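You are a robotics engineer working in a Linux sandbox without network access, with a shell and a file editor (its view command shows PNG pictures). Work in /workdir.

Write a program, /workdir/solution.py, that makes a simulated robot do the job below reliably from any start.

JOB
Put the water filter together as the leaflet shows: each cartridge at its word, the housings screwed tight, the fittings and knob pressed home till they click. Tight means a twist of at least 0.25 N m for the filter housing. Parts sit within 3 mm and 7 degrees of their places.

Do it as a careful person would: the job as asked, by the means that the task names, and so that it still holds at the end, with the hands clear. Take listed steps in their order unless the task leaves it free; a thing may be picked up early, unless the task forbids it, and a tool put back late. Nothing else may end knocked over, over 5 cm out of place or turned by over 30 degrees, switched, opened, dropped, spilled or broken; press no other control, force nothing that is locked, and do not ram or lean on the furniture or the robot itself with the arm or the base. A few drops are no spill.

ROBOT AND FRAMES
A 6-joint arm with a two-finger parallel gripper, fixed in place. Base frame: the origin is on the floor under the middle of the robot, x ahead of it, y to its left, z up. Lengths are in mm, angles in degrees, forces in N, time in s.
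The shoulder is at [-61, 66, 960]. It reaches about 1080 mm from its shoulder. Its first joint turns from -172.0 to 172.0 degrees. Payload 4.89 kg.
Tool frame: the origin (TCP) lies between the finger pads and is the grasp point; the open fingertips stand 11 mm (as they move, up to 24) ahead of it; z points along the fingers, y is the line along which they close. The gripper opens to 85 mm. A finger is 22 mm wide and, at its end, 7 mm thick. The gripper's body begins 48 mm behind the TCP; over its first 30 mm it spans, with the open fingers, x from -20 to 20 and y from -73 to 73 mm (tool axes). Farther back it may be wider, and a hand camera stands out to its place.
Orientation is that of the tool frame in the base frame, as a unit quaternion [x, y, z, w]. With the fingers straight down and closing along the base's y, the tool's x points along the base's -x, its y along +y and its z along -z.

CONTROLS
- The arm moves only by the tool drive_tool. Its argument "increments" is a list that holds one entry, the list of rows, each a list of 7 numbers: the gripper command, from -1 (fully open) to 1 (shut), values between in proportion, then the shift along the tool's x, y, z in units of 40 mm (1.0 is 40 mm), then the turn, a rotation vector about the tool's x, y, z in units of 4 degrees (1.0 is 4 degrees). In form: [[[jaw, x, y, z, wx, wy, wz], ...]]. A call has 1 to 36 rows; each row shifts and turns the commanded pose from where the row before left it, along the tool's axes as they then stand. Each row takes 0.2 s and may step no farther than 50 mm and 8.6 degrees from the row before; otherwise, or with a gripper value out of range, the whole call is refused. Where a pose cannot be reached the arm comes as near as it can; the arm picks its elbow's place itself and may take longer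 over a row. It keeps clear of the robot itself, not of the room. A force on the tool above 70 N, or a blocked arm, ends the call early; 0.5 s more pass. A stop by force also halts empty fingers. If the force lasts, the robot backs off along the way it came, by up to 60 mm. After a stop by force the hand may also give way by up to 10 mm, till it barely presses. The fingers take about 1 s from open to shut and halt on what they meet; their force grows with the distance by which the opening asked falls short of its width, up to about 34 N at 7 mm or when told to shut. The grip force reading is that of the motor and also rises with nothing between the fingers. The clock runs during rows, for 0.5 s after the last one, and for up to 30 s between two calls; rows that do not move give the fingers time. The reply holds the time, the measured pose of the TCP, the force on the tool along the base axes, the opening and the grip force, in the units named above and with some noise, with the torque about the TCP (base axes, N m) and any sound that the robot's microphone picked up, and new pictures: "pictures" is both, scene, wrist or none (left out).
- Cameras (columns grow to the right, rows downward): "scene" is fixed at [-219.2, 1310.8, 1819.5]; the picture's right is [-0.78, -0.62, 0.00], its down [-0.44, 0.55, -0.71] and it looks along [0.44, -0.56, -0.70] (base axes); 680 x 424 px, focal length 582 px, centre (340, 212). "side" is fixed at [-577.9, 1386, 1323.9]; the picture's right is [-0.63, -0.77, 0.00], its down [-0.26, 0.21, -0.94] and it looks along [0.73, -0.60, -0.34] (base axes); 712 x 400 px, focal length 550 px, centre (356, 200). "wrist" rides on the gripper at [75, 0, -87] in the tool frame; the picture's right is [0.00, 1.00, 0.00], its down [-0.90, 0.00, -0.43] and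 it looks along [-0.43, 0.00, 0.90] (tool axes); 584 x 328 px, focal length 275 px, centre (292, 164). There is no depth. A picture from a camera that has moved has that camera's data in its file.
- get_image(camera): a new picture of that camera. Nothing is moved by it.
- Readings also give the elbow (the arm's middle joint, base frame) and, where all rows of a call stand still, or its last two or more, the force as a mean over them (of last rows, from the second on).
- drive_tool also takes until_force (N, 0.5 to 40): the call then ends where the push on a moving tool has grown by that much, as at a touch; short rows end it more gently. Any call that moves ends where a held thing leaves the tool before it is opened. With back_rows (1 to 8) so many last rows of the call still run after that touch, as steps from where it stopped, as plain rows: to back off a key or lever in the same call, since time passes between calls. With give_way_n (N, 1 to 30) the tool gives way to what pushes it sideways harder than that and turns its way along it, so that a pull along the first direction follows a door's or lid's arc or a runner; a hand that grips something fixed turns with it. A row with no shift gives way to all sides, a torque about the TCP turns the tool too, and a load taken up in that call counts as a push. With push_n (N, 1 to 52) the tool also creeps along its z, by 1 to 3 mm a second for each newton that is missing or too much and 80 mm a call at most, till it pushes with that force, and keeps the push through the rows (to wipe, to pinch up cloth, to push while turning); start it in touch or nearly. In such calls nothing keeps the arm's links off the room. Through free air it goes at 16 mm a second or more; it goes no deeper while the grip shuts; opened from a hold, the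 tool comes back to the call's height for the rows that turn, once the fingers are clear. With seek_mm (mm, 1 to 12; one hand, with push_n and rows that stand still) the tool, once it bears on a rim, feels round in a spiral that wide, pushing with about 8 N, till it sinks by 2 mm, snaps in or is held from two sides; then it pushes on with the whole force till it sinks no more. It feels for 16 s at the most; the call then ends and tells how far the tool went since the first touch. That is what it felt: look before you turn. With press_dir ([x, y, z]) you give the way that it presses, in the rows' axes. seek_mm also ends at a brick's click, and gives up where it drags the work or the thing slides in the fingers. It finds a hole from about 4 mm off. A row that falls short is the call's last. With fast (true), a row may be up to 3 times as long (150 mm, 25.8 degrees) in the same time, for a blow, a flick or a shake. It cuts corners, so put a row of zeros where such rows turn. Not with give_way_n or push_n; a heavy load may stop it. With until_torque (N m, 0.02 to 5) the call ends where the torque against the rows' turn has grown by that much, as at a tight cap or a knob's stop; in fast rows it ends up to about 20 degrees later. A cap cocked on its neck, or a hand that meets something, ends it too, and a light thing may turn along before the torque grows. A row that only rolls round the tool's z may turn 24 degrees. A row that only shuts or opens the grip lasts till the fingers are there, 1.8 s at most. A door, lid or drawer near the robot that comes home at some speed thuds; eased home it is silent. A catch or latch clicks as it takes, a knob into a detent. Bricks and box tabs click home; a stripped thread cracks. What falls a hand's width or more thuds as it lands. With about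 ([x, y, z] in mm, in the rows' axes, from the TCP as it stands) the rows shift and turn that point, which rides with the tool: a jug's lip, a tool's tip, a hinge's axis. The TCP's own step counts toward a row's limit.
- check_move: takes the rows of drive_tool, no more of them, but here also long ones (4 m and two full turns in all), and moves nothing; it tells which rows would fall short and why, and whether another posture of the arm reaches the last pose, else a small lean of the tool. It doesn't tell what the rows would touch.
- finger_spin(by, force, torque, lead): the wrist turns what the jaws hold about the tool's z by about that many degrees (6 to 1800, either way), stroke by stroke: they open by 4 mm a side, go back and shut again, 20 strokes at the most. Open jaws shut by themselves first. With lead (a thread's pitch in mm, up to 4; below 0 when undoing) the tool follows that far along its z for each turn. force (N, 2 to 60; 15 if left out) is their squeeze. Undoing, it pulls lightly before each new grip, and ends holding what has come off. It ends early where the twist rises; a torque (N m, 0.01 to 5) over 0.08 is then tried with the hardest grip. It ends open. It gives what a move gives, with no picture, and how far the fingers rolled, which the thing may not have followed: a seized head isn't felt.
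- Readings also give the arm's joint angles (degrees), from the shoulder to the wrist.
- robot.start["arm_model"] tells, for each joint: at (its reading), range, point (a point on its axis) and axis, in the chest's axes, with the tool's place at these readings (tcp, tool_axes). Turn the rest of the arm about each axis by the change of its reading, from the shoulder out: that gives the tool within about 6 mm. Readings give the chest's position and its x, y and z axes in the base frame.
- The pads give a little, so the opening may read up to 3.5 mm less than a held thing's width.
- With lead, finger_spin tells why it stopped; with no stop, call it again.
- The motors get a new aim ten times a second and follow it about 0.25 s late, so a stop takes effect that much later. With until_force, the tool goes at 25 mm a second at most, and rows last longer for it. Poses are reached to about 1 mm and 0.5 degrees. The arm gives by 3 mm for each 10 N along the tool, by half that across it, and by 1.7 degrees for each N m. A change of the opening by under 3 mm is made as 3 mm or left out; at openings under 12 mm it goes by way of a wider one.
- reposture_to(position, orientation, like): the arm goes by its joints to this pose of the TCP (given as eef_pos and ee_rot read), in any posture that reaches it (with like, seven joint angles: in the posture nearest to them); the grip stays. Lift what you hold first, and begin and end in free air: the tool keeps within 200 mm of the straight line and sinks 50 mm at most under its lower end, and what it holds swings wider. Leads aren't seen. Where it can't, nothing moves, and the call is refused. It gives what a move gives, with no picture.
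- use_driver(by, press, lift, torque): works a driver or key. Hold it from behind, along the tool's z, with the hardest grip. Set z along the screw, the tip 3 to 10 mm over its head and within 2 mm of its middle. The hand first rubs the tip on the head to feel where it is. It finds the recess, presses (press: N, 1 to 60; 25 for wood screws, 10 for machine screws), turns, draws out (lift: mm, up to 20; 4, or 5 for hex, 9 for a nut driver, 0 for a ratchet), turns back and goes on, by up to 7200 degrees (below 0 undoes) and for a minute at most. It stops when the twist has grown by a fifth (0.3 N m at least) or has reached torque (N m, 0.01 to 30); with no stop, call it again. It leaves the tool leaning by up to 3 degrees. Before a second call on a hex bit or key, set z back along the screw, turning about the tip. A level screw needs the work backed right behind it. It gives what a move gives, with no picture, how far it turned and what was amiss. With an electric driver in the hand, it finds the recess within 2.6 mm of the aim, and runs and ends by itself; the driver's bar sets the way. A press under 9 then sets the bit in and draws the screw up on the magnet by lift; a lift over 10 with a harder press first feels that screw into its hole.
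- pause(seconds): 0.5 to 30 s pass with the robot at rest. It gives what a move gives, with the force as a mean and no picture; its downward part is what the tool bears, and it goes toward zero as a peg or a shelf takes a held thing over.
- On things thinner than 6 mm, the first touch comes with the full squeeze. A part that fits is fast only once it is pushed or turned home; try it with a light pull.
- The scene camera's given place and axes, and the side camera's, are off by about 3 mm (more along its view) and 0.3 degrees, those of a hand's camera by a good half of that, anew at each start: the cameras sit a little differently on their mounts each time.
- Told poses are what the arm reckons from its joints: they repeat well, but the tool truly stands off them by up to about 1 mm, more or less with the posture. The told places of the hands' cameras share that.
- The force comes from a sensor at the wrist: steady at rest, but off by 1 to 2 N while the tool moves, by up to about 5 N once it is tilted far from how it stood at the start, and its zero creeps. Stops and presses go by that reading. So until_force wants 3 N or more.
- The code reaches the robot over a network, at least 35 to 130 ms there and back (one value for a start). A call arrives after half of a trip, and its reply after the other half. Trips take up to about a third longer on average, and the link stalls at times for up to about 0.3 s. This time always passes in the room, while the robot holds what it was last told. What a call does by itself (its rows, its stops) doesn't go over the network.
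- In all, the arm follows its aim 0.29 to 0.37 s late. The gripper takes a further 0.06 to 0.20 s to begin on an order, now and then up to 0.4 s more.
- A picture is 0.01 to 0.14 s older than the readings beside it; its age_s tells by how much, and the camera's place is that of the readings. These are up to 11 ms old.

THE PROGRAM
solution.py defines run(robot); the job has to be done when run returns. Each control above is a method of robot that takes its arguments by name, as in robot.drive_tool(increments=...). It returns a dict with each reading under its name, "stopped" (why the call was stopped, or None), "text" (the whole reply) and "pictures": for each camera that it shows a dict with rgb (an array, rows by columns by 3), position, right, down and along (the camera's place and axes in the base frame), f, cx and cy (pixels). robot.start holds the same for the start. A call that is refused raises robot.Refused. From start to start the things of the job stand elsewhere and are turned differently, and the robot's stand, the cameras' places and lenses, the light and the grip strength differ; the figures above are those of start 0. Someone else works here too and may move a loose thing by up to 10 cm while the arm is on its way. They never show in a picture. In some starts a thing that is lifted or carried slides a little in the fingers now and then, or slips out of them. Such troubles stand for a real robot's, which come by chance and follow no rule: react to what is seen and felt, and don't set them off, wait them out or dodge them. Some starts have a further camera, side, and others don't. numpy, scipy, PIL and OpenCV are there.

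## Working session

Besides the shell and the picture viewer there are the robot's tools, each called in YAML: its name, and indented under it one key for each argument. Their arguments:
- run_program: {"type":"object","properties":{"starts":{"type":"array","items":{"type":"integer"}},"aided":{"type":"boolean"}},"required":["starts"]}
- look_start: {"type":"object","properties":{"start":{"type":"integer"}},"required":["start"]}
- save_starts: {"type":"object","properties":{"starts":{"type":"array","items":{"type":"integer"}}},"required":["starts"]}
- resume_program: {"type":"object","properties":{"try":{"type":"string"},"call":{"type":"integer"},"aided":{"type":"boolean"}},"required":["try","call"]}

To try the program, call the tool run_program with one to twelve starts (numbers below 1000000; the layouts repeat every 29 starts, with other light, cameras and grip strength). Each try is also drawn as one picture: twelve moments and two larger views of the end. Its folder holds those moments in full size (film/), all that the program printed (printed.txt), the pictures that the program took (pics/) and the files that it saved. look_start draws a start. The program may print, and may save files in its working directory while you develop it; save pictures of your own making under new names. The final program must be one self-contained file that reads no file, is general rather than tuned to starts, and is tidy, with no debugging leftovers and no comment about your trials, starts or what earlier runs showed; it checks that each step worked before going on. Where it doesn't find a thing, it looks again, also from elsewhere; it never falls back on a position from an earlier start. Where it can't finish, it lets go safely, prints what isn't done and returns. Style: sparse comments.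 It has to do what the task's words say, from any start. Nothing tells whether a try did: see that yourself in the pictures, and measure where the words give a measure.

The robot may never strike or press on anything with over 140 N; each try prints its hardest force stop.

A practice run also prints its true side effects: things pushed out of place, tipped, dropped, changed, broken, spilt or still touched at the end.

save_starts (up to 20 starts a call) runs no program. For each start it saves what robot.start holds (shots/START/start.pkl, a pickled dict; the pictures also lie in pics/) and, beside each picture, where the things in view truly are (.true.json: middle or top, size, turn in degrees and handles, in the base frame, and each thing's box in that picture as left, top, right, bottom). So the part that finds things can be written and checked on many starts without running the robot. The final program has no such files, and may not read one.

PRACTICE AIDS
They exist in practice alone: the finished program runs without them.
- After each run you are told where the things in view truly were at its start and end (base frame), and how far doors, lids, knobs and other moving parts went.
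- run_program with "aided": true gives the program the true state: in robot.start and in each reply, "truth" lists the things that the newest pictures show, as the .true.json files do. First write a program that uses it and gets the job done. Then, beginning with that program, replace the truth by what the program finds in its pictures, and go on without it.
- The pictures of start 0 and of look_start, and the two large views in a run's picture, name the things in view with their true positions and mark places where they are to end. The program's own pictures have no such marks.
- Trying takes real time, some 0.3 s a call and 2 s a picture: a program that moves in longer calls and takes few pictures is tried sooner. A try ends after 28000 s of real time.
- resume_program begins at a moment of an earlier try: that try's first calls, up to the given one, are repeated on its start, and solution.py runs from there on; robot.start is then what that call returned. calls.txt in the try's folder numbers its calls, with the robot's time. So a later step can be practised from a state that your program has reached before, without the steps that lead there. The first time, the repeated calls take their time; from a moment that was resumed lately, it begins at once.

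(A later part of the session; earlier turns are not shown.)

```bash
cd /workdir; cat src/g_space.py src/h_plan.py
```

```text
# ---------------------------------------------------------------- free space

CELL, CORNER, CELLS = 1.25, np.array([-660., -460]), (880, 1280)


def cell_places(coarse=1):
    rows, columns = np.mgrid[:CELLS[0]:coarse, :CELLS[1]:coarse] + (coarse - 1) / 2
    return CORNER[0] + CELL * columns, CORNER[1] + CELL * rows


@functools.lru_cache(100)
def relief(solid, pose):
    T = np.reshape(pose, (4, 4))
    corners = (apply(T, solid.skin(40))[:, :2] - CORNER) / CELL
    (x0, y0), (x1, y1) = np.clip([corners.min(0) - 8, corners.max(0) + 9], 0, CELLS[::-1]).astype(int)
    rows, columns = np.mgrid[y0:y1, x0:x1].reshape(2, -1)
    eye = T[:3, 3] + 1e5 * Z
    rays = unit(np.column_stack([CORNER[0] + CELL * columns, CORNER[1] + CELL * rows, 0 * rows]) - eye)
    return rows, columns, eye[2] + solid.cast(apply(inv(T), eye), rays @ T[:3, :3])[0] * rays[:, 2]


def stamped(heights, bench, things):
    """A map of heights over the bench, raised by some things."""
    heights = heights.copy()
    for thing in things:
        rows, columns, tops = relief(thing.kind.solid, tuple((inv(bench) @ thing.T).flat))
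        heights[rows, columns] = np.maximum(heights[rows, columns], tops)
    return heights


class Space:
    """What stands on the bench, as a map of heights, and which poses and paths keep clear of it."""

    def __init__(self, bench, heights, failures=()):
        self.bench, self.to_bench, self.heights, self.failures = bench, inv(bench), heights, failures
        self.grown = {}
        coarse = cv2.dilate(heights, np.ones((9, 9), np.uint8))[4::8, 4::8]
        reach = np.hypot(*np.mgrid[-8:9, -8:9]) * 8 * CELL
        self.for_links = ndimage.grey_dilation(coarse, footprint=reach < LINK_GIRTH,
                                               structure=np.sqrt(np.maximum(LINK_GIRTH ** 2 - reach ** 2, 0)))

    def headroom(self, T, points, margin):
        """How high the lowest of the points, carried to poses T, is over what lies within margin of it."""
        if margin not in self.grown:
            self.grown[margin] = cv2.dilate(self.heights, disc(margin / CELL))
        return self.over(self.grown[margin], CELL, apply(self.to_bench @ T, points))

    @staticmethod
    def over(heights, cell, points):
        column = np.clip((points[..., 0] - CORNER[0]) / cell + .5, 0, heights.shape[1] - 1).astype(int)
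        row = np.clip((points[..., 1] - CORNER[1]) / cell + .5, 0, heights.shape[0] - 1).astype(int)
        return (points[..., 2] - heights[row, column]).min(-1)

    def reaches(self, T):
        """Which tool poses the arm can take with its links clear of everything."""
        posture = Posture(T.reshape(-1, 4, 4))
        return posture.possible() & (self.over(self.for_links, 8 * CELL, apply(self.to_bench, posture.links)) > 0)

    def fits(self, T, ok, width, margins, floor=None, load=None):
        """Which of the tool poses marked ok keep pads, knuckles and body that far from everything.

        floor: how near the pads may come to what is under them. load: points of a held thing.
        """
        tests = list(zip(hand_points(round(width)), margins, (margins[0] if floor is None else floor, *margins[1:])))
        if load is not None:
            tests.append((load, margins[0], margins[0]))
        ok = ok.copy()
        for points, margin, height in tests:
            if ok.any():
                ok[ok] = self.headroom(T[ok], points, margin) > height
        return ok

    def free(self, T, width, margins, floor=None, load=None):
        return self.fits(T.reshape(-1, 4, 4), self.reaches(T), width, margins, floor, load)

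    def disfavour(self, poses):
        """A cost for tool poses like those that have not worked before."""
        return sum(8 * (np.linalg.norm(poses[:, :3, 3] - T[:3, 3], axis=1) < 25) * (apart(poses, T) < 20)
                   for T in self.failures)

    def raised(self, T, width, load=None):
        """The pose T, lifted till hand and load are clear."""
        poses = moved(T, np.outer(np.arange(0, 260, 5), Z))
        return poses[self.free(poses, width, SNUG, load=load).argmax()]

    def route(self, start, end, width, load=None):
        """Poses that lead from start to end, or None. A load is carried no higher than it has to be."""
        A, B = self.raised(start, width, load), self.raised(end, width, load)

        def passable(P, Q, back=0):
            poses = between(P, Q, 14, 4, back)
            far = np.minimum(*(np.linalg.norm(poses[:, :3, 3] - E[:3, 3], axis=1) + 3 * apart(poses, E)
                               for E in (A, B))) > 50
            return (self.free(poses[far], width, WIDE, load=load).all()
                    and self.free(poses[~far], width, TIGHT, load=load).all())

        def inward(T):
            return unit(unit((HUB - T[:3, 3]) * [1, 1, 0]) - self.bench[:3, 1])

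        def leg(P, Q, step):
            return [] if np.allclose(P, Q) else [*between(P, Q, step)]

        def under(T, floor):
            return moved(T, np.outer(np.arange(floor[2, 3] - T[2, 3] + 20, -10, 25), Z))

        low = min(A[2, 3], B[2, 3])
        for height, pull in sorted(itertools.product((0, 20, 45, 75, 110, 150, 200, 260), (0, 50, 130)),
                                   key=lambda option: option[0] + 1.5 * option[1]):
            P, Q = (moved(T, max(0, low + height - T[2, 3]) * Z + pull * inward(T)) for T in (A, B))
            if not self.free(np.array([P, Q]), width, TIGHT, load=load).all():
                continue
            for back in (0, HAND) if angle(A[:3, 2], B[:3, 2]) > 20 else (0,):
                if passable(P, Q, back) and (not pull or passable(A, P) and passable(Q, B)):
                    if load is not None and not pull:
                        P = next((T for T in under(P, A) if passable(T, Q, back)), P)
                        Q = next((T for T in under(Q, B) if passable(P, T, back)), Q)
                    rise, sink = leg(start, A, 12) + leg(A, P, 35), leg(Q, B, 35) + leg(B, end, 12)
                    return rise + rise[-1:] + [*between(P, Q, back=back)] + [Q][:len(sink)] + sink
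        return None

    def way(self, start, end, width, load=None):
        """A route, if need be by a place high over the bench where the hand hangs straight and rolls round."""
        if (path := self.route(start, end, width, load)) is not None:
            return path
        if not self.reaches(start)[0]:
            return self.way_out(start, end, width, load)
        for place in apply(self.bench, [(0, -60, 300), (200, 0, 300), (-150, -60, 300)]):
            slew = Posture(frame(DOWN, place)).angles[0]
            hanging = [frame(orientation(np.array([slew, 0, 0, Posture(T).angles[3]])), place) for T in (start, end)]
            stages, path = [start, *hanging, end], []
            for A, B in zip(stages, stages[1:]):
                if (leg := self.route(A, B, width, load)) is None:
                    break
                path += leg
            else:
                return path
        return None

    def way_out(self, start, end, width, load):
        """A route from a pose in which the links are nearer to things than they should be."""
        for reach, lift, degrees in itertools.product((20, 50, 100), (5, 25, 60), range(0, 360, 45)):
            top = moved(start, lift * Z)
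            leg = between(top, moved(top, reach * turn(Z, degrees) @ X), 12)
            if self.reaches(leg[-1])[0] and self.fits(leg, np.ones(len(leg), bool), width, SNUG, load=load).all():
                path = self.way(leg[-1], end, width, load)
                return path and [*between(start, top, 12), *leg, *path]
        return None


TIGHT, SNUG, ROOMY, WIDE = (1, 2.5, 5), (2.5, 5, 10), (5, 9, 15), (15, 15, 15)


def first_heights(bench):
    """What is taken to be in the way before the bench has been seen: the robot's stand alone."""
    x, y = cell_places()
    hub = apply(inv(bench), HUB)
    return np.where(np.hypot(x - hub[0], y - hub[1]) < 110, 330, 0).astype(np.float32)


def first_cover(bench, tool):
    """Heights that cover the unseen bench: higher towards the leaflet, but not where the hand already is."""
    x, y = cell_places()
    here = apply(inv(bench), tool[:3, 3])
    return np.minimum(np.clip((y - 110) * 2.5, 175, 420),
                      here[2] - 35 + 2 * np.maximum(np.hypot(x - here[0], y - here[1]) - 110, 0)).astype(np.float32)


def lookouts(mount, target, distance, tilts=(0, 15, 30, 45)):
    """Tool poses from which the hand camera has target in the clear part of its picture."""
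    ways = np.array([turn(Z, a) @ turn(Y, t) @ -Z for t in tilts for a in range(0, 360, 30 if t else 360)])
    level_ways = turn(Z, np.arange(0, 360, 15)) @ X
    along, right = (x.reshape(-1, 3) for x in np.broadcast_arrays(ways[:, None], level_ways))
    down = unit(np.cross(along, right))
    R = np.stack([np.cross(down, along), down, along], -1) @ turn(X, -7)
    return frame(R, target - distance * along) @ inv(mount), angle(along, -Z)


def effort(A, B):
    """About how many rows it takes from pose A to poses B."""
    slew, pitch, yaw, roll = np.moveaxis(Posture(B).angles - Posture(A).angles, -1, 0)
    turned = np.sqrt((slew + roll) ** 2 + pitch ** 2 + yaw ** 2)
    return np.maximum(np.linalg.norm(B[..., :3, 3] - A[..., :3, 3], axis=-1) / ROW_SHIFT, turned / ROW_TURN)


def footing(things):
    """Points that are surely over the bench, whose edge a part may overhang."""
    return np.vstack([thing.place if thing.kind.fans else apply(thing.T, thing.kind.points) for thing in things])


def within(points, bench, x, y):
    """How far places on the bench lie inside the smallest convex patch that holds the low ones of some points."""
    points = apply(inv(bench), points)
    sides = ConvexHull(points[(points[:, 2] < 60) & (points[:, 2] > -2), :2]).equations
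    return -(np.multiply.outer(x, sides[:, 0]) + np.multiply.outer(y, sides[:, 1]) + sides[:, 2]).max(-1)


def strange_heights(views, bench, known, complete):
    """Heights that cover whatever stands about besides the known things.

    complete: the whole kit is known, so that nothing else lies among its parts.
    """
    coarse = 4
    x, y = cell_places(coarse)
    chart = Chart(views, bench, (x[0, 0], y[0, 0]), (x[0, -1] + 1.5 * coarse * CELL, y[-1, 0] + 1.5 * coarse * CELL),
                  coarse * CELL)
    taken = cv2.dilate(stamped(np.zeros(CELLS, np.float32), bench, known), disc(22 / CELL))[2::coarse, 2::coarse] > 0
    if complete:
        taken |= within(np.vstack([apply(thing.T, thing.kind.points) for thing in known]), bench, x, y) > -10
    filled = chart.filled(0)
    front = np.median(np.where(filled, 0, y).min(0)[np.abs(x[0]) < 350])
    strange = cv2.morphologyEx((filled & ~taken & (y > front + 20)).astype(np.uint8), cv2.MORPH_OPEN, disc(2)) > 0
    strange = filled & (cv2.dilate(strange.astype(np.uint8), disc(1)) > 0)
    heights = np.zeros(x.shape, np.float32)
    for z in range(10, 180, 10):
        heights[strange] = z
        strange &= chart.filled(z)
    heights[strange] = np.maximum(175, 2 * (y[strange] - 160))
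    heights = np.maximum(heights, 2 * (y - 380))
    return np.maximum(first_heights(bench), np.kron(heights, np.ones((coarse, coarse)))).astype(np.float32)


# ---------------------------------------------------------------- planning grips

PICK = ((TIGHT, 7, 9), (SNUG, 12, 3), (ROOMY, 18, 0))
PLACE = ((TIGHT, 6, 6), (SNUG, 6, 2), (ROOMY, 6, 0))
FLOOR, STOPOVER, ROLLS = 1.2, 4, 3


def strain(poses):
    """A cost for tool poses that are tilted or near the end of the arm's range."""
    posture = Posture(poses)
    _, _, yaw, roll = np.abs(posture.angles.T)
    return ((angle(poses[:, :3, 2], -Z) / 45) ** 2 + (roll / 150) ** 4 + (yaw / 55) ** 4
            + np.maximum(posture.span - 765, 0) / 10)


class Holds:
    """For each grip on a thing at pose T: the best tool pose, how far the jaws open there, and the cost.

    tiers: margins, spare opening and the cost of having no more room than that, the tightest first.
    """

    def __init__(self, space, grips, T, tiers):
        poses = T @ grips.turns[:, None] @ grips.poses
        tilt, slope = angle(poses[..., :3, 2], -Z), np.abs(90 - angle(poses[..., :3, 1], Z))
        live = (tilt < 78) & (slope < 39)
        live[live] = space.headroom(poses[live], BODY.skin(60), 0) > 5
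        for back in (0, 66):
            live[live] = space.reaches(backed(poses[live], back))
        retreats = [backed(poses, back) for back in (0, 18, 40)]
        cost, gape = np.full(live.shape, np.inf), np.zeros(live.shape)
        for width in np.unique(grips.widths):
            ok = live & (grips.widths == width)
            for margins, spare, dislike in tiers:
                ok = space.fits(poses, ok, width, margins, FLOOR)
                for retreat in retreats:
                    ok = space.fits(retreat, ok, width + spare, margins, FLOOR)
                cost[ok], gape[ok] = dislike, width + spare
        ok = np.isfinite(cost)
        cost[ok] += strain(poses[ok]) + slope[ok] / 6 + space.disfavour(poses[ok])
        best = cost.argmin(0), np.arange(cost.shape[1])
        self.poses, self.gapes, self.costs = poses[best], gape[best], cost[best]


class Stop:
    """A pose at which a part can be put down or taken up; with a site, in that site."""

    def __init__(self, planner, T, site=None):
        self.space, self.kind, self.grips = planner.space, planner.kind, planner.grips
        self.T, self.seated = T, site is not None
        self.drop, self.hover = (site.drop, site.mouth + 14) if site else (planner.drop, 15 + planner.drop)

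    def picks(self):
        return Holds(self.space, self.grips, self.T, PICK)

    def places(self):
        return Holds(self.space, self.grips, moved(self.T, self.drop * Z), PLACE)


class Move:
    """Taking a part at one stop, with the tool at hold in the part's frame, and bringing it to target."""

    def __init__(self, start, end, index):
        pick, place = start.picks.poses[index], moved(end.places.poses[index], -end.drop * Z)
        self.hold, self.gape, self.width = inv(start.T) @ pick, start.picks.gapes[index], start.grips.widths[index]
        self.target, self.seated = place @ inv(self.hold), end.seated
        self.firm = start.grips.costs[index] < 9
        load = apply(inv(self.hold), start.kind.solid.skin(7))
        self.passable = start.space.way(pick, moved(place, end.hover * Z), self.width, load) is not None


def standoff(kind, hold, width):
    """How far back from a grip the fingertips are clear of the thing."""
    return np.clip(tip_reach(width) - apply(inv(hold), kind.points)[:, 2].min() + 12, 30, 65)


class Planner:
    """Finds moves for a part in a space that doesn't hold that part.

    extent: points that mark out the bench. drop: from how high over the bench the part may be let go.
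    """

    def __init__(self, space, part, extent, grips=None, drop=0):
        self.space, self.part, self.extent, self.kind, self.drop = space, part, extent, part.kind, drop
        self.grips = grips or part.kind.grips
        self.start = Stop(self, part.T)

    def grippable(self):
        return np.isfinite(self.start.picks.costs).any()

    def cheapest(self, goal, stops=()):
        """The cost and the first move of the cheapest chain of moves to the goal, by way of any of the stops."""
        starts, ends = [self.start, *stops], [goal, *stops]
        for _ in range(8):
            legs = (np.array([stop.picks.costs for stop in starts])[:, None] + self.grips.costs
                    + np.array([stop.places.costs for stop in ends]))
            costs, onward = legs.min(-1), np.r_[0, np.full(len(stops), np.inf)]
            for _ in range(2):
                onward[1:] = (costs[1:] + onward).min(1) + STOPOVER
            here, chain = 0, []
            while np.isfinite((costs[0] + onward).min()) and all(move.passable for move in chain):
                there = (costs[here] + onward).argmin()
                index = legs[here, there].argmin()
                chain.append(Move(starts[here], ends[there], index))
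                if not chain[-1].passable:
                    ends[there].places.costs[index] = np.inf
                elif there == 0:
                    chain[0].cost, chain[0].legs = (costs[0] + onward).min(), len(chain)  #dbg
                    return (costs[0] + onward).min(), chain[0]
                here = there
            if not chain:
                break
        return np.inf, None

    def bench_stops(self):
        """For one free spot after another, the poses in which the part could be laid down there."""
        kind, lays = self.kind, []
        for rest in kind.rests[:3]:
            if rest[2, 2] > -.9 and abs(apply(rest, kind.points)[:, 2].min()) < 2:
                turns = spin(np.arange(0, 360 if abs(rest[2, 2]) < .9 or kind.repeat else 1, 45))
                lays += [*(turns @ moved(rest, -apply(rest, kind.middle) * [1, 1, 0]))]
        for x, y in free_spots(self.space, kind, self.extent):
            poses = self.space.bench @ shift(x, y, 0) @ np.array(lays)
            stops = [Stop(self, T) for T in poses if self.space.headroom(T, kind.points, 12) > -2]
            yield [stop for stop in stops if np.isfinite(stop.places.costs).any()]

    def aside(self):
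        """A move to free bench."""
        for stops in self.bench_stops() if self.grippable() else ():
            stops.sort(key=lambda stop: (self.start.picks.costs + self.grips.costs + stop.places.costs).min())
            for stop in stops[:2]:
                if move := self.cheapest(stop)[1]:
                    return move
        return None

    def home(self, site, base):
        """The first move on the part's way to a site. A keyed part may stop in the site turned another way."""
        if not self.grippable():
            return None
        goal = Stop(self, base @ site.home, site)
        head = self.kind.points[self.kind.points[:, 2] > 17]
        turned = [Stop(self, T, site) for T in goal.T @ spin(np.arange(45, 360, 45))
                  if self.kind.repeat == 360 and self.space.headroom(T, head, 4) > 2]
        stops, move, enough = [], None, 12 + self.start.picks.costs.min()
        for more in itertools.chain([[], turned], self.bench_stops()):
            stops += more
            cost, move = self.cheapest(goal, stops)
            if cost < enough:
                break
            enough += 4
        return move

    def rescue(self):
        """A move to free bench, if need be with one of the spare grips."""
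        if move := self.aside():
            return move
        kind, options = self.kind, []
        turns = spin(np.arange(0, 360, kind.repeat or (5 if kind.radius > 40 else 15)))
        for close, width, centres in kind.spares:
            for centre in centres:
                grips = nips(np.array(centre), close, width)
                costs = Holds(self.space, Grips(grips, turns), self.part.T, PICK).costs
                options += [(cost + grip[2], grip) for cost, grip in zip(costs, grips) if np.isfinite(cost)]
        options.sort(key=lambda option: option[0])
        options = options[:30] + options[30::len(options) // 120 + 1]
        grips = [grip for _, grip in options if takes(kind.solid, *grip[:2])]
        for drop in (0, 7) if grips else ():
            if move := Planner(self.space, self.part, self.extent, Grips(grips, turns), drop).aside():
                return move
        return None

    def roll(self):
        """For a round part on its side: a pose of the shut fingertips on it, and how far one stroke rolls it."""
        T, kind = self.part.T, self.kind
        if kind.repeat or abs(T[2, 2]) > .3:
            return None
        radius = kind.points[:, 0].max()
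        places = apply(T, np.outer((1, .6, 1.4, .25, 1.75), kind.middle)) + .93 * radius * Z
        tips = [G for tilt in (0, 20, 35, 40, 45, 50, 60) for G in spin(np.arange(0, 360, 15)) @ fingertip(tilt)]
        options = []
        for way in np.outer((.4, -.4), radius * unit(np.cross(T[:3, 2], Z))):
            poses = np.array([moved(G, place - way) for place in places for G in tips])
            costs = strain(poses) + self.space.disfavour(poses) + np.repeat((0, 1, 1, 3, 3), len(tips))
            for step in range(ROLLS + 2):
                costs[~self.space.free(moved(poses, step * way), 0, SNUG, FLOOR)] = np.inf
            costs[~self.space.reaches(backed(poses, 60))] = np.inf
            end = moved(T, ROLLS * way)
            if np.isfinite(costs.min()) and self.space.headroom(moved(T, 1.5 * way), kind.points, 0) > -2:
                later = min(Holds(self.space, kind.grips, end, PICK).costs.min(), 40)
                later += np.linalg.norm(end[:3, 3] - HUB) / 20
                options.append((costs.min() + later, poses[costs.argmin()], way))
        return min(options, key=lambda option: option[0])[1:] if options else None


def fingertip(tilt):
    """The tool pose that sets the shut fingertips on the origin; tilted, with their lower edge."""
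    return frame(turn(Y, tilt) @ DOWN) @ shift(11 * np.sign(tilt), 0, -tip_reach(0))


def free_spots(space, kind, extent):
    """Places within the extent with room for a kind, those that the arm reaches best first."""
    x, y = cell_places(8)
    room = ndimage.distance_transform_edt(space.heights[4::8, 4::8] < 1) * 8 * CELL
    places = apply(space.bench, np.stack([x, y, 0 * x], -1))
    score = np.minimum(room, kind.radius + 50) - np.abs(np.linalg.norm((places - HUB)[..., :2], axis=-1) - 600) / 8
    score[(within(extent, space.bench, x, y) < kind.radius * .6) | (room < kind.radius * .5 + 14)] = -np.inf
    for _ in range(7):
        best = np.unravel_index(score.argmax(), score.shape)
        if np.isfinite(score[best]):
            yield x[best], y[best]
            score[np.hypot(x - x[best], y - y[best]) < 60] = -np.inf
```

```bash
cd /workdir; cat src/e_parts.py; cat dev/p32.py dev/p33.py dev/rp.py dev/p16.py dev/dbg.py
```

```text
# ---------------------------------------------------------------- the kit
# The base's frame has its origin on the bench, x from IN to OUT and y from the ports to the necks.
# A part's frame has its origin at the end that goes in, and lines up with the base's when it is home.

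TABLE, DECK, BLOCK_TOP, RACK_TOP = 740, 28, 20, 12
NECKS, NECK_Y, PORT_Y = (-86, 0, 86), 32, -42
PORTS = {-130: 'blue', -100: 'red', -68: 'green', -40: 'green', 0: 'black', 40: 'green', 68: 'green', 130: 'metal'}
UPRIGHT = np.eye(4)
NEEDLE = 225


class Kind:
    """A sort of thing.

    rests: how it stands or lies, the likeliest first. repeat: the turn about z after which its shape
    is the same (0: any). marked: its face tells how it is turned all the same. fans: its usual grips.
    spares: further closing axes, each with its width and the points on which it may close.
    """

    def __init__(self, name, pieces, rests, repeat=0, pitch=2.5, fans=(), spares=(), marked=False):
        self.name, self.solid, self.rests, self.repeat = name, Solid(pieces, pitch), rests, repeat
        self.fans, self.spares, self.marked = fans, spares, marked
        self.points = self.solid.skin(4 if fans else 20)
        self.middle = (self.points.min(0) + self.points.max(0)) / 2
        self.radius = np.linalg.norm(self.points - self.middle, axis=1).max()
        self.turns = spin(np.arange(0, 360, 360 if marked else repeat or 15))
        self.end_for_end = upturned(2 * self.middle[2])

    def grips(self):
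        grips = [grip for fan in self.fans for grip in fan if takes(self.solid, *grip[:2])]
        rounds = spin(np.arange(0, 360, 15 if self.marked else 360))
        return Grips([(S @ G, *rest) for S in rounds for G, *rest in grips], self.turns)


def lying(height, roll=0, pitch=0):
    return shift(0, 0, height) @ frame(turn(Y, 90 + pitch) @ turn(Z, roll))


def upturned(height):
    return frame(turn(Y, 180), (0, 0, height))


def base_pieces():
    pieces = box((-145.8, -68.5, 0), (145.8, 68.5, 27.7), 'white') + post(27.7, 40.6, 3.9, 'grey', at=(98, PORT_Y))
    for x in NECKS:
        at = (x, NECK_Y)
        pieces += post(27.7, 44.3, 23.6, 'grey', at=at) + post(44.3, 44.35, 20.1, 'hole', at=at)
        pieces += post(44.3, 51.5, 6.7, 'grey', at=at)
    for x, tone in PORTS.items():
        pieces += post(27.7, 39.4, 7.8 if tone == 'green' else 8.8, tone, at=(x, PORT_Y))
    return pieces


def cartridge(name, tone):
    pieces = post(0, 6, 18.8, 'grey') + post(6, 50.3, 18.3, tone) + post(50.3, 64.9, 18.4, 'white')
    pieces += post(64.9, 77, 18.3, tone) + post(77, 85.5, 18.8, 'grey')
    pieces += post(85.5, 85.55, 16.9, tone, bore=10) + post(85.5, 85.55, 6.8, 'hole')
    return Kind(name, pieces, [UPRIGHT, lying(18.8)],
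                fans=[fan(z * Z, Y, -Z, 37, (12,), cost=(70 - z) / 14) for z in (70, 56, 42)],
                spares=[(Y, 37, [z * Z for z in (9, 31, 54, 76)])])


def link_pieces():
    pieces = pipe([(-14, 0, 18.4)] + bend(-5.1, 28.2, 8.9, 180, 90) + bend(5.1, 28.2, 8.9, 90, 0) + [(14, 0, 18.4)],
                  5.7, 'green')
    for x in (-14, 14):
        pieces += post(0, 11.5, 4.15, 'white', at=(x, 0)) + post(11.5, 20.4, 6.66, 'green', at=(x, 0))
    return pieces


def spout():
    path = np.array([(0, -y, z) for y, z in ((0, 32), (0, 100), (1.8, 109), (7.3, 116.7), (15, 121.1), (26, 122.2),
                                             (38.9, 119), (44.4, 108), (44.1, 93))])
    pieces = post(0, 12, 5, 'white') + post(12, 15.5, 11.7, 'metal') + post(15.5, 32.1, 7.7, 'metal')
    fans = [fan(25 * Z, Y, -Z, 15.6, dips=(5, 7), tilts=BOTH_WAYS),
            fan(path[4:6].mean(0), X, -Z, 8.8, (9,), tilts=STEEP, cost=1)]
    fans += [fan(z * Z, Y, -Z, 8.8, dips=(3.1, 5.5), tilts=BOTH_WAYS, cost=z / 60) for z in (44, 60, 76, 90)]
    for a, b in (path[4:6], path[7:9]):
        fans.append(fan((a + b) / 2, np.cross(X, unit(b - a)), unit(b - a), 8.8, dips=(2.6,), tilts=BOTH_WAYS, cost=2))
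    runs = (Z, [z * Z for z in (44, 68, 92)] + [path[7:9].mean(0)]), (Y, [path[5]])
    spares = [(turn(run, degrees) @ X, 8.8, centres) for run, centres in runs for degrees in range(0, 180, 30)]
    on_collar, over_edge = [lying(12.3, -1.2, 4.1), lying(12.3, 181.2, 4.1)], [lying(4.4), lying(4.4, 180)]
    return Kind('spout', pieces + pipe(path, 4.2, 'metal'), on_collar + over_edge, 360, fans=fans, spares=spares)


BASE = Kind('base', base_pieces(), [UPRIGHT], 360)
BLOCK = Kind('block', box((-65, -98, 0), (65, 98, BLOCK_TOP), 'wood'), [UPRIGHT], 180)
RACK = Kind('rack', box((-125, -20.5, 0), (125, -13.5, 11.8), 'wood') + box((-125, 13.5, 0), (125, 20.5, 11.8), 'wood')
            + box((-125, -13.5, 0), (-108, 13.5, 4), 'wood') + box((108, -13.5, 0), (125, 13.5, 4), 'wood'),
            [UPRIGHT], 180)
LEAFLET = Kind('leaflet', box((-210, 0, -1), (210, 297, 0), 'paper', shift(0, 0, 1) @ frame(turn(X, 62)))
               + box((-190, 18, 0), (190, 140, 30), 'paper', edges=False), [UPRIGHT], 360)
SEAL = Kind('seal', post(0, 5, 28.46, 'red', bore=24.2), [UPRIGHT, shift(0, 0, RACK_TOP)],
            fans=[fan((26.3, 0, 4.3), X, -Z, 6.5, (2.5,), tilts=(0,))],
            spares=[(turn(Y, tilt) @ X, 6.5, [(26.3, 0, 4.3)]) for tilt in (0, 22, -22)])
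CARTRIDGES = [cartridge('silt cartridge', 'white'), cartridge('carbon cartridge', 'black'),
              cartridge('mineral cartridge', 'orange')]
HOUSING = Kind('housing', post(0, 17.4, 27.8, 'blue', bore=23) + post(17.4, 81.9, 27, 'glass')
               + post(81.9, 95.8, 27.8, 'blue') + post(95.8, 98.2, 26, 'blue'), [UPRIGHT, lying(27.8)],
               fans=[fan(z * Z, Y, -Z, 56.3, (13,), cost=abs(78 - z) / 14) for z in (84, 72, 58)]
               + [fan(z * Z, Y, -Z, 56.3, (4.5,), tilts=TILTS[5:], cost=4) for z in (68, 44)],
               spares=[(Y, 56.3, [z * Z for z in (10, 36, 62, 88)])])
LINK = Kind('link', link_pieces(), [UPRIGHT, lying(6.9, 90, 1.5)], 180, 1.8,
            [fan(20 * Z, X, -Z, 41.9, (6,), (5,), BOTH_WAYS), fan(37 * Z, Y, -Z, 11.4, (8,), tilts=STEEP, cost=1)],
            [(X, 41.9, [16 * Z, 22 * Z]), (Z, 43, [(x, 0, 21.5) for x in (-8, 8)])])
ELBOW = Kind('elbow', post(0, 11.5, 5.1, 'white') + post(11.5, 36.2, 8, 'blue')
             + rod((0, 0, 28.2), (-22.2, 0, 28.2), 6.7, 'blue') + rod((-22.2, 0, 28.2), (-25, 0, 28.2), 5.5, 'white'),
             [lying(8, 90), lying(8, -90)], 360, 1.8,
             [fan((-8.5, 0, 28.2), X, -Z, 33, (6,), (6,), BOTH_WAYS), fan(28 * Z, Y, -Z, 16, (8,), tilts=STEEP)],
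             [(Z, 36.2, [18.1 * Z]), (Z, 13.4, [(-17, 0, 28.2)]), (X, 16, [15 * Z]), (X, 33, [(-8.5, 0, 28.2)]),
              (turn(Y, -42) @ Z, 45, [(-10, 0, 16.8)])])
STOPPER = Kind('stopper', post(0, 11.5, 5, 'white') + post(11.5, 26.5, 7.6, 'red'),
               [lying(7.8), upturned(26.5)], 0, 1.5,
               [fan(21 * Z, Y, -Z, 15.8, (6,), (5.8,)), fan(23.5 * Z, Y, -Z, 15.8, dips=(5.6, 3.5), cost=.5)],
               [(Y, 15.8, [15 * Z, 21 * Z]), (Z, 27.5, [13.5 * Z])])
GAUGE = Kind('gauge', post(0, 12, 5, 'white') + post(12, 21.2, 7, 'metal') + post(21.2, 34.55, 16.74, 'black')
             + post(34.55, 34.65, 14.9, 'white'),
             [UPRIGHT, shift(0, 0, 8), lying(16.7), upturned(34.65), lying(4.4, pitch=-29)],
             fans=[fan(28 * Z, Y, -Z, 33.3, (7, 4), (6,), (0, 15, 30, 45, 60, 90, 135))],
             spares=[(Y, 33.3, [26 * Z]), (Z, 34.6, [17.3 * Z])], marked=True)
KNOB = Kind('knob', post(0, 17, 12.95, 'black'), [UPRIGHT, lying(13)], pitch=2,
            fans=[fan(10 * Z, Y, -Z, 25.9, (6.5, 3.5), (6,), (0, 15, 30, 45, 60, 90, 135))],
            spares=[(Y, 25.9, [8.5 * Z]), (Z, 17, [8.5 * Z])])
SPOUT = spout()


class Site:
    """A part's place on the base.

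    mouth: how far over its home the part first meets the base. drop: from how high it may be let go.
    """

    def __init__(self, kind, x, y, z=DECK, mouth=12, drop=3):
        self.kind, self.home, self.mouth, self.drop = kind, shift(x, y, z), mouth, drop
        self.presses, self.clicked = 0, False


def leaflet_steps():
    return [[Site(SEAL, x, NECK_Y, mouth=17, drop=16.2) for x in NECKS],
            [Site(kind, x, NECK_Y, mouth=26, drop=1) for kind, x in zip(CARTRIDGES, NECKS)],
            [Site(HOUSING, x, NECK_Y, 40, mouth=74, drop=0) for x in sorted(NECKS, key=abs)],
            [Site(LINK, x, PORT_Y) for x in (-54, 54)],
            [Site(STOPPER, -100, PORT_Y), Site(ELBOW, -130, PORT_Y)],
            [Site(GAUGE, 0, PORT_Y)], [Site(KNOB, 98, PORT_Y, 30, mouth=11)], [Site(SPOUT, 130, PORT_Y)]]
from p16 import *
job=jobat('038',1003,14)
print([(t.kind.name,job.local(t.T)) for t in job.loose])
job.loose=[t for t in job.loose if t.kind not in (KNOB,SPOUT)]
r=rp.Run('038',1003,14)
import itertools
def admit(thing,idx,w=50):
    job.look_round=lambda *a:[r.view(i,w) for i in idx]
    return job.admit(thing)
import builtins
k=admit(Thing(KNOB,job.base.T@shift(134.6,-178,10.4)@spin(96.8)@frame(turn(Y,155))),(164,165))
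print(k and (job.local(k.T),k.rests))
s=admit(Thing(SPOUT,job.base.T@shift(243.6,-148.6,0)@spin(-171.1)@lying(8.7,0,-7)),(166,167))
s2=admit(Thing(SPOUT,job.base.T@shift(243.6,-148.6,0)@spin(-171.1)@lying(8.7,180,-7)),(166,167))
for s in (s,s2): print(s and (job.local(s.T),s.rests))
site=job.steps[-2][0]
for t in job.loose:
    if t.kind.fans: print(t.kind.name,job.hinders(t,site),job.planner(t).rescue())
print(job.choose(site))
sp=job.loose[-1]; pl=job.planner(sp)
c=pl.start.picks.costs; print(np.isfinite(c).sum(), np.sort(c+pl.grips.costs)[:8])
for stops in pl.bench_stops():
    print(len(stops),[round((c+pl.grips.costs+s.places.costs).min(),1) for s in stops][:10], stops and apply(inv(job.frame),stops[0].T[:3,3]).round())
    stops.sort(key=lambda stop: (c + pl.grips.costs + stop.places.costs).min())
    if stops:
        legs=c+pl.grips.costs+stops[0].places.costs
        if np.isfinite(legs.min()):
            m=Move(pl.start,stops[0],legs.argmin()); print('  pass',m.passable, Posture(pl.start.picks.poses[legs.argmin()]).angles.round())
rp.save([draw(job,1).copy()],1)
from p16 import *
import re
def fill(thing,v):
    pts=apply(thing.T,thing.kind.points); pts=pts[v.shows(pts)]
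    d=np.linalg.norm(pts-v.eye,axis=1); 
    if len(pts)<10: return None
    c=v.project(thing.place); uv=c+(v.project(pts)-c)*.8
    rad=np.linalg.norm(v.project(pts)-c,axis=1).max()
    ring=c+1.5*rad*(turn(Z,np.arange(0,360,6))@X)[:,:2]
    L=sample(v.light,uv)/np.median(sample(v.light,ring))
    return np.round([np.median(L),np.percentile(L,75),sample(v.tones['grey'],uv).mean(),sample(v.tones['black'],uv).mean(),(ramp(L,.9,.7)*sample(v.tones['grey'],uv)).mean()],2)
for d in sorted(glob.glob('/workdir/runs/03[2-8]_start*/')):
    run,start=d.split('/')[-2].split('_start')
    try: r=rp.Run(run,start,0)
    except Exception as e: continue
    last=[]
    for l in r.log:
        m=re.match(r'view (\d+)',l)
        if m: last.append(int(m[1]))
        m=re.match(r"admit knob ([\d.]+) (\w+) \(array\(\[(.*?)\]\), 'tilt', ([\d.]+), 'yaw', ([-\d.]+)",l)
        if m:
            p=np.array(m[3].split(','),float); t=float(m[4]); y=float(m[5])
            T=r.base@shift(*p)@spin(y)@frame(turn(Y,t))
            print(run,start,'admit',m[1],p.round(),t,[fill(Thing(KNOB,T),r.view(i,50)) for i in last[-2:]])
        m=re.match(r"CARRY knob \(array\(\[(.*?)\]\), 'tilt', ([\d.]+), 'yaw', ([-\d.]+)",l)
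        if m:
            p=np.array(m[1].split(','),float); t=float(m[2]); y=float(m[3])
            T=r.base@shift(*p)@spin(y)@frame(turn(Y,t))
            if last[-1]+1 in r.map:
                v=r.view(last[-1]+1,44); th=settle(Thing(KNOB,T),[v])
                print(run,start,'carry',round(support(th,[v]),2),p.round(),t,fill(th,v))
from t6 import *
import re
class Run:
    def __init__(s,run,start,state=0):
        s.d=f'/workdir/runs/{run}_start{start}/'
        s.files=sorted((f[:-4] for f in glob.glob(s.d+'pics/*_wrist.png')),key=lambda f:int(f.split('/')[-1].split('_')[0]))
        s.st=pickle.load(open(s.d+'state%02d.pkl'%state,'rb')); s.base=s.st['base']
        s.log=open(s.d+'log.txt').read().split('\n')
        s.map={};j=0
        for l in s.log:
            m=re.match(r'view (\d+) \[(.*)\]',l)
            if m:
                t=np.array(m[2].split(),float)
                while np.linalg.norm((camera_pose(json.load(open(s.files[j]+'.json')))@inv(MOUNT))[:3,3]-t)>6: j+=1
                s.map[int(m[1])]=j;j+=1
    def view(s,i,w=30):
        v=View(pic(s.files[s.map[i]]),MOUNT,w); v.correct(s.st['error']); return v
def overlay(v,items,k=3,crop=None):
    im=cv2.resize(v.rgb,None,fx=k,fy=k,interpolation=cv2.INTER_CUBIC)[...,::-1].copy(); pts=[]
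    for solid,T,col in items:
        e=Outline(v,solid,T); pts.append(e.uv)
        for u in e.uv: cv2.circle(im,tuple(((u+.5)*k-.5).round().astype(int)),1,col,-1)
    if crop:
        c=((np.vstack(pts).min(0)+np.vstack(pts).max(0))/2*k).astype(int); w,h=crop
        x=int(np.clip(c[0]-w//2,0,im.shape[1]-w));y=int(np.clip(c[1]-h//2,0,im.shape[0]-h)); im=im[y:y+h,x:x+w]
    return im
def save(ims,cols,f='/tmp/v.png'):
    while len(ims)%cols: ims.append(ims[0]*0)
    if os.path.exists(f): os.remove(f)
    cv2.imwrite(f,np.vstack([np.hstack(ims[i:i+cols]) for i in range(0,len(ims),cols)]))
from p9 import *
import rp
def jobat(run,start,n):
    d=pickle.load(open(f'/workdir/runs/{run}_start{start}/state%02d.pkl'%n,'rb'));job=Job(Dummy);load(job,d);job.arm.aim=d['aim']
    d0=pickle.load(open(f'/workdir/runs/{run}_start{start}/state00.pkl','rb'))
    job.extent=footing([Thing(BASE,d0['base'])]+[Thing(KINDS[n],T) for n,T,s in d0['loose']]);job.seek=lambda *a:None
    return job
def cases():
    a=jobat('027',141,10);b=jobat('027',134,5);c=jobat('027',137,6);d=jobat('027',119,0)
    p=[t for t in b.loose if t.kind is CARTRIDGES[2]][0];p.T=b.base.T@shift(-196.6,61.7,0)@spin(31.4)@lying(18.8)
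    far=max((t for t in c.loose if t.kind is HOUSING),key=lambda t:np.linalg.norm(t.place-HUB))
    return [(a,[t for t in a.loose if t.kind is LINK][0]),(b,p),(c,far),(d,[t for t in d.loose if t.kind is ELBOW][0])]
if __name__=='__main__':
    ims=[]
    for job,part in cases():
        im=draw(job,.75).copy();ims.append(im)
        pl=job.planner(part);print(part.kind.name,job.local(part.T),pl.start.picks.costs.min(),np.isfinite(pl.start.picks.costs).sum(),np.hypot(*(part.place-HUB)[:2]))
    rp.save(ims,2)


import os, pickle, time
PICS = []
STOP_AFTER_SURVEY = False
KINDS = {k.name: k for k in [BASE, BLOCK, RACK, LEAFLET] + [k for k, _ in KIT]}
np.set_printoptions(suppress=True, precision=2, linewidth=200)
def note(*a):
    with open('log.txt', 'a') as f: print(*a, file=f)
def delta(A, B, tool):
    p = apply(tool, 14 * Z)
    D = B @ inv(A)
    return str(np.round((apply(D, p) - p) @ tool[:3, :3], 1)) + str(np.round(Rotation.from_matrix(D[:3, :3]).as_rotvec(degrees=True) @ tool[:3, :3], 1))
def dump(job):
    sites = [s for st in job.steps for s in st]
    return dict(t=job.arm.reply['t'], error=job.error, base=job.base.T, frame=job.frame, strange=job.strange[::4, ::4].copy(), aim=job.arm.aim, jaws=job.arm.jaws,
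                loose=[(t.kind.name, t.T, t.slack) for t in job.loose], fitted=[(sites.index(s), s.home) for s in job.fitted])
def load(job, d):
    sites = [s for st in job.steps for s in st]
    job.error, job.base, job.frame = d['error'], Thing(BASE, d['base']), d['frame']
    job.strange = np.kron(d['strange'], np.ones((4, 4))).astype(np.float32)
    job.loose = [Thing(KINDS[n], T, s) for n, T, s in d['loose']]
    job.fitted = [sites[i] for i, _ in d['fitted']]
    for i, h in d['fitted']: sites[i].home = h
def checkpoint(job):
    pickle.dump(dump(job), open('state%02d.pkl' % len(job.fitted), 'wb'))
    note('checkpoint', len(job.fitted), job.arm.reply['t'])
RESUME = None
def restore(job):
    if RESUME and job.arm.reply['t'] > 1:
        d = pickle.load(open(RESUME, 'rb')); load(job, d); job.arm.jaws = d['jaws']
LIMIT = 2200
```

```bash
cd /workdir; cat src/c_view.py
```

```text
# ---------------------------------------------------------------- pictures

PALEST, GLOSS = 3.2, .7


def ramp(x, low, high):
    return np.clip((x - low) / (high - low), 0, 1)


def levels(share):
    """An image of shares from 0 to 1, packed into bytes."""
    return np.clip(share * 255 + .5, 0, 255).astype(np.uint8)


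def shares(image):
    return image * np.float32(1 / 255) if image.dtype == np.uint8 else image


def sample(image, uv):
    uv = np.asarray(uv, np.float32)
    flat = uv.reshape(-1, 2)
    rows = -(-len(flat) // 4096)
    grid = np.zeros((rows * 4096 if rows > 1 else max(len(flat), 1), 2), np.float32)
    grid[:len(flat)] = flat
    out = cv2.remap(image, grid.reshape(max(rows, 1), -1, 2), None, cv2.INTER_LINEAR,
                    borderMode=cv2.BORDER_REPLICATE)
    return shares(out.reshape(len(grid), -1)[:len(flat)].reshape(uv.shape[:-1] + image.shape[2:]))


def disc(radius):
    n = int(radius + .5)
    return (np.hypot(*np.mgrid[-n:n + 1, -n:n + 1]) <= radius + .3).astype(np.uint8)


def camera_pose(picture):
    axes = np.column_stack([picture[k] for k in ('right', 'down', 'along')])
    return frame(Rotation.from_matrix(axes).as_matrix(), picture['position'])


class View:
    """A picture with its camera, its colour classes and, on the wrist, the fingers before it."""

    def __init__(self, picture, mount=None, width=85):
        self.rgb = np.asarray(picture['rgb'])
        self.f, self.middle = picture['f'], np.array([picture['cx'], picture['cy']]) - .5
        self.size = np.array(self.rgb.shape[1::-1])
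        self.told = camera_pose(picture)
        self.tool = None if mount is None else self.told @ inv(mount)
        self.fingers = None if mount is None else fingers(round(width))
        self.correct(np.eye(4))
        self.classify()

    def correct(self, error):
        self.error, self.pose = error, self.told @ error
        self.eye, self.R = self.pose[:3, 3], self.pose[:3, :3]

    def classify(self):
        rgb = self.rgb.astype(np.float32)
        smooth = cv2.GaussianBlur(rgb, (0, 0), .7)
        few = smooth[::4, ::4].reshape(-1, 3)
        few = few[(few.max(1) > 55) & (few.max(1) < 245)]
        logs = np.log(few + 1)
        tint = logs - logs.mean(1, keepdims=True)
        cast = np.array([.08, 0, -.08])
        for width in (.15, .1, .06, .06):
            weight = np.exp(-np.sum((tint - cast) ** 2, 1) / (2 * width ** 2)) + 1e-12
            cast = weight @ tint / weight.sum()
        self.level = float(np.exp(weight @ logs.mean(1) / weight.sum()))
        gain = np.exp(-cast).astype(np.float32)
        balanced = smooth * (gain + (1 - gain) * ramp(smooth.min(2, keepdims=True), 215, 250))
        hue, _, value = cv2.split(cv2.cvtColor(balanced, cv2.COLOR_RGB2HSV))
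        sat = (value - balanced.min(2)) / (value + 8)
        light = value / self.level

        def band(middle, half, soft):
            return ramp(np.abs(wrap(hue - middle)), half + soft, half)

        plain, dark = ramp(sat, .42, .27), levels(ramp(light, 1.1, .7))
        self.tones = {'red': levels(band(0, 13, 6) * ramp(sat, .3, .5)),
                      'green': levels(band(125, 40, 20) * ramp(sat, .18, .38)),
                      'blue': levels(band(218, 22, 15) * ramp(sat, .22, .42)),
                      'glass': levels(band(218, 30, 20) * ramp(sat, .06, .2)),
                      'orange': levels(band(21, 7, 6) * ramp(sat, .4, .56)),
                      'wood': levels(band(30, 12, 8) * ramp(sat, .17, .3) * ramp(sat, .78, .65)),
                      'white': levels(plain * ramp(light, .35, .65)),
                      'black': levels(ramp(light, .85, .55) * ramp(sat, .5, .35)),
                      'grey': levels(plain), 'hole': dark, 'hand': dark}
        self.light, self.pallor = light, levels(balanced.min(2) / self.level / PALEST)
        self.colour = cv2.GaussianBlur(rgb, (0, 0), .55)

    def clear(self):
        """Where the fingers don't hide the bench."""
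        uv = np.stack(np.meshgrid(*(np.arange(n // 4) * 4 + 1.5 for n in self.size)), -1)
        clear = np.isinf(self.screened(self.rays(uv.reshape(-1, 2)))).reshape(uv.shape[:2]).astype(np.float32)
        return levels(cv2.resize(cv2.erode(clear, np.ones((3, 3))), tuple(self.size)))

    def bare(self):
        """Where the picture shows a wide, even surface."""
        smooth = np.log(cv2.GaussianBlur(self.rgb.astype(np.float32), (0, 0), 1.1) + 25)
        slope = np.hypot(cv2.Sobel(smooth, -1, 1, 0), cv2.Sobel(smooth, -1, 0, 1)).max(2) / 8
        even = (slope < np.clip(3.2 * np.percentile(slope, 30), .012, .025)) & (self.clear > 127)
        _, labels, stats, _ = cv2.connectedComponentsWithStats(
            cv2.morphologyEx(even.astype(np.uint8), cv2.MORPH_OPEN, disc(2.5)), connectivity=4)
        wide = (stats[labels, cv2.CC_STAT_AREA] > 9000) & (labels > 0)
        return cv2.morphologyEx(levels(wide), cv2.MORPH_CLOSE, disc(2))

    def cues(self):
        """For each tone, a map of where it stands out from its surroundings."""
        def relative(image):
            small = cv2.medianBlur(np.clip(image[::2, ::2] * 80, 8, 255).astype(np.uint8), 51)
            return image * 80 / cv2.resize(small, tuple(self.size))
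        plain, busy = shares(self.tones['grey']), 1 - shares(self.bare)
        dark = levels(ramp(relative(self.light), .85, .55) * busy)
        floor = cv2.morphologyEx(self.light, cv2.MORPH_OPEN, disc(np.clip(11 * self.f / (self.eye[2] - TABLE), 3, 25)))
        return {**self.tones, 'black': dark, 'hole': dark,
                'white': levels(ramp(relative(PALEST * shares(self.pallor)), 1, 1.25) * plain * busy),
                'metal': levels(ramp(self.light / (floor + .05), 1.03, 1.35) * plain)}

    def blank(self, points, tones):
        """Take some tones out of the picture where it shows the points."""
        uv = self.project(points)
        columns, rows = np.rint(uv[self.inside(uv)]).astype(int).T
        mask = np.zeros(self.light.shape, np.uint8)
        mask[rows, columns] = 1
        mask = cv2.dilate(mask, disc(min(3 * self.f / np.linalg.norm(points[0] - self.eye), 8)))
        for tone in tones:
            self.tones[TONES[tone]][mask > 0] = 0

    def zoom(self, distance):
        """By how much tolerances in pixels widen for what is that near."""
        return max(1, self.f / distance / 1.3)

    def project(self, points):
        p = (np.asarray(points, float) - self.eye) @ self.R
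        return self.f * p[..., :2] / np.maximum(p[..., 2:], 1e-3) + self.middle

    def rays(self, uv):
        uv = (np.asarray(uv, float) - self.middle) / self.f
        return unit(np.concatenate([uv, np.ones_like(uv[..., :1])], -1) @ self.R.T)

    def ground(self, uv, z):
        ray = self.rays(uv)
        return self.eye + ray * ((z - self.eye[2]) / np.minimum(ray[..., 2], -1e-6))[..., None]

    def inside(self, uv, margin=2):
        return np.all((uv >= margin) & (uv <= self.size - 1 - margin), -1)

    def cast(self, solid, T, rays):
        return solid.cast(apply(inv(T), self.eye), rays @ T[:3, :3])

    def screened(self, rays, others=()):
        """How far each ray goes before it meets the fingers or one of the others."""
        depth = np.full(len(rays), np.inf)
        for solid, T in ([(self.fingers, self.tool)] if self.fingers else []) + list(others):
            depth = np.minimum(depth, self.cast(solid, T, rays)[0])
        return depth

    def shows(self, points, others=(), margin=4):
        points = np.asarray(points, float).reshape(-1, 3)
        reach = np.linalg.norm(points - self.eye, axis=1)
        return (self.inside(self.project(points), margin)
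                & (self.screened(unit(points - self.eye), others) > reach - 2))

    def tone_at(self, tone, uv):
        """How well the picture at uv (points by places by 2) suits each point's tone."""
        out = np.ones(uv.shape[:-1], np.float32)
        for t in np.unique(tone):
            if TONES[t] in self.tones:
                out[tone == t] = sample(self.tones[TONES[t]], uv[tone == t])
        return out


# ---------------------------------------------------------------- fitting models to pictures

BRIGHTNESS = np.array([{'hand': -2, 'black': -2, 'hole': -2, 'white': 1}.get(t, 0) for t in TONES])
VIVID = np.array([t in ('red', 'green', 'blue', 'orange', 'wood') for t in TONES])


class Outline:
    """The edges that a solid at pose T should show in a view."""

    def __init__(self, view, solid, T, others=()):
        self.view = view
        points = apply(T, solid.outline(apply(inv(T), view.eye)))
        uv = view.project(points)
        index = np.flatnonzero(view.inside(uv, 3))
        points, uv = points[index], uv[index]
        run = view.project(points + .1 * solid.runs[index] @ T[:3, :3].T) - uv
        normal = unit(run[:, ::-1] * [1, -1])
        reach = np.linalg.norm(points - view.eye, axis=1)
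        keep = np.linalg.norm(run, axis=1) > .02 * view.f / reach
        rays = view.rays(np.vstack([uv - .3 * normal, uv + .3 * normal, uv - 1.6 * normal, uv + 1.6 * normal]))
        depth, piece = (x.reshape(4, -1) for x in view.cast(solid, T, rays))
        play = 4 + .8 * np.abs(solid.limb[index])
        mine = (piece[:2] == solid.owner[index]) & (np.abs(depth[:2] - reach) < play)
        flip = mine[1] & ~mine[0]
        tone = solid.tone[piece]
        inner, outer = np.where(flip, tone[3], tone[2]), np.where(flip, tone[2], tone[3])
        keep &= (mine[0] ^ mine[1]) & (tone[0] != tone[1]) & (inner != outer) & (inner > 0)
        keep &= (tone[0] == tone[2]) & (tone[1] == tone[3]) & (inner != TONE['glass'])
        keep &= depth[:2].min(0) > reach - play
        normal[flip] *= -1
        keep = np.flatnonzero(keep)
        rays = view.rays(np.vstack([uv[keep] - 2 * normal[keep], uv[keep] + 2 * normal[keep]]))
        keep = keep[view.screened(rays, others).reshape(2, -1).min(0) > reach[keep]]
        self.index, self.points, self.uv, self.normal = index[keep], points[keep], uv[keep], normal[keep]
        self.inner, self.outer = inner[keep], outer[keep]
        self.zoom = view.zoom(reach[keep].mean()) if len(keep) else 1

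    def __len__(self):
        return len(self.index)

    def evidence(self, uv):
        """How much each place (points by places by 2) looks like its edge, and the contrast there."""
        view, n = self.view, self.normal[:, None]
        step = sample(view.colour, uv - .7 * n) - sample(view.colour, uv + .7 * n)
        contrast = np.sqrt(np.sum(step ** 2, -1)) / view.level
        within, without = uv - 1.7 * n, uv + 1.7 * n
        suits, spills = view.tone_at(self.inner, within), view.tone_at(self.inner, without)
        beyond = view.tone_at(self.outer, without)
        light, light_beyond = sample(view.light, within), sample(view.light, without)
        rise, black = light - light_beyond, self.inner == TONE['black']
        # Black parts are glossy, and mirror some of what is around them.
        dusky = ramp(light[black] / (light_beyond[black] + .01), .85, .6) * sample(view.tones['grey'], within[black])
        suits[black] = np.maximum(suits[black], GLOSS * dusky)
        sign = np.sign(BRIGHTNESS[self.inner] - BRIGHTNESS[self.outer])[:, None]
        vivid, vivid_beyond = VIVID[self.inner][:, None], VIVID[self.outer][:, None]
        gate = np.where(vivid, np.clip(suits - spills * (self.outer != TONE['hole'])[:, None], 0, 1),
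                        suits * np.where(vivid_beyond | (sign == 0), 1, ramp(sign * rise, -.02, .08)))
        gate = gate * (.3 + .7 * beyond)
        busy = np.isin(self.inner, (TONE['metal'], TONE['paper']))
        if busy.any():
            step = sample(view.colour, without[busy]) - sample(view.colour, uv[busy] + 3.2 * n[busy])
            gate[busy] /= 1 + np.sum(step ** 2, -1) / (.1 * view.level) ** 2
        if TONE['paper'] in self.inner:
            gate *= .3 + .7 * sample(view.bare, uv + 9 * n)
        return gate * contrast ** 2 / (contrast ** 2 + .1 ** 2), contrast

    def search(self, span):
        """For each point: where along its normal the edge lies, and how sure that is."""
        span = span * self.zoom
        s = np.arange(-np.ceil(span) - .5, np.ceil(span) + .6, .5)
        strength, contrast = self.evidence(self.uv[:, None] + s[:, None] * self.normal[:, None])
        left, mid, right = contrast[:, :-2], contrast[:, 1:-1], contrast[:, 2:]
        strength = strength[:, 1:-1] * ((mid >= left) & (mid > right))
        k = np.argmax(strength * (mid + .02) ** .25 * np.exp(-.5 * (s[1:-1] / span) ** 2), 1)
        i = np.arange(len(k))
        fine = .25 * (left - right)[i, k] / np.minimum((left - 2 * mid + right)[i, k], -1e-6)
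        return s[1:-1][k] + np.clip(fine, -.3, .3), strength[i, k]

    def rates(self):
        """How the edge's place (px) changes as each point moves (mm)."""
        view = self.view
        p = (self.points - view.eye) @ view.R
        g = np.column_stack([self.normal, -np.sum(self.normal * p[:, :2], 1) / p[:, 2]])
        return (g * (view.f / p[:, 2:])) @ view.R.T
```

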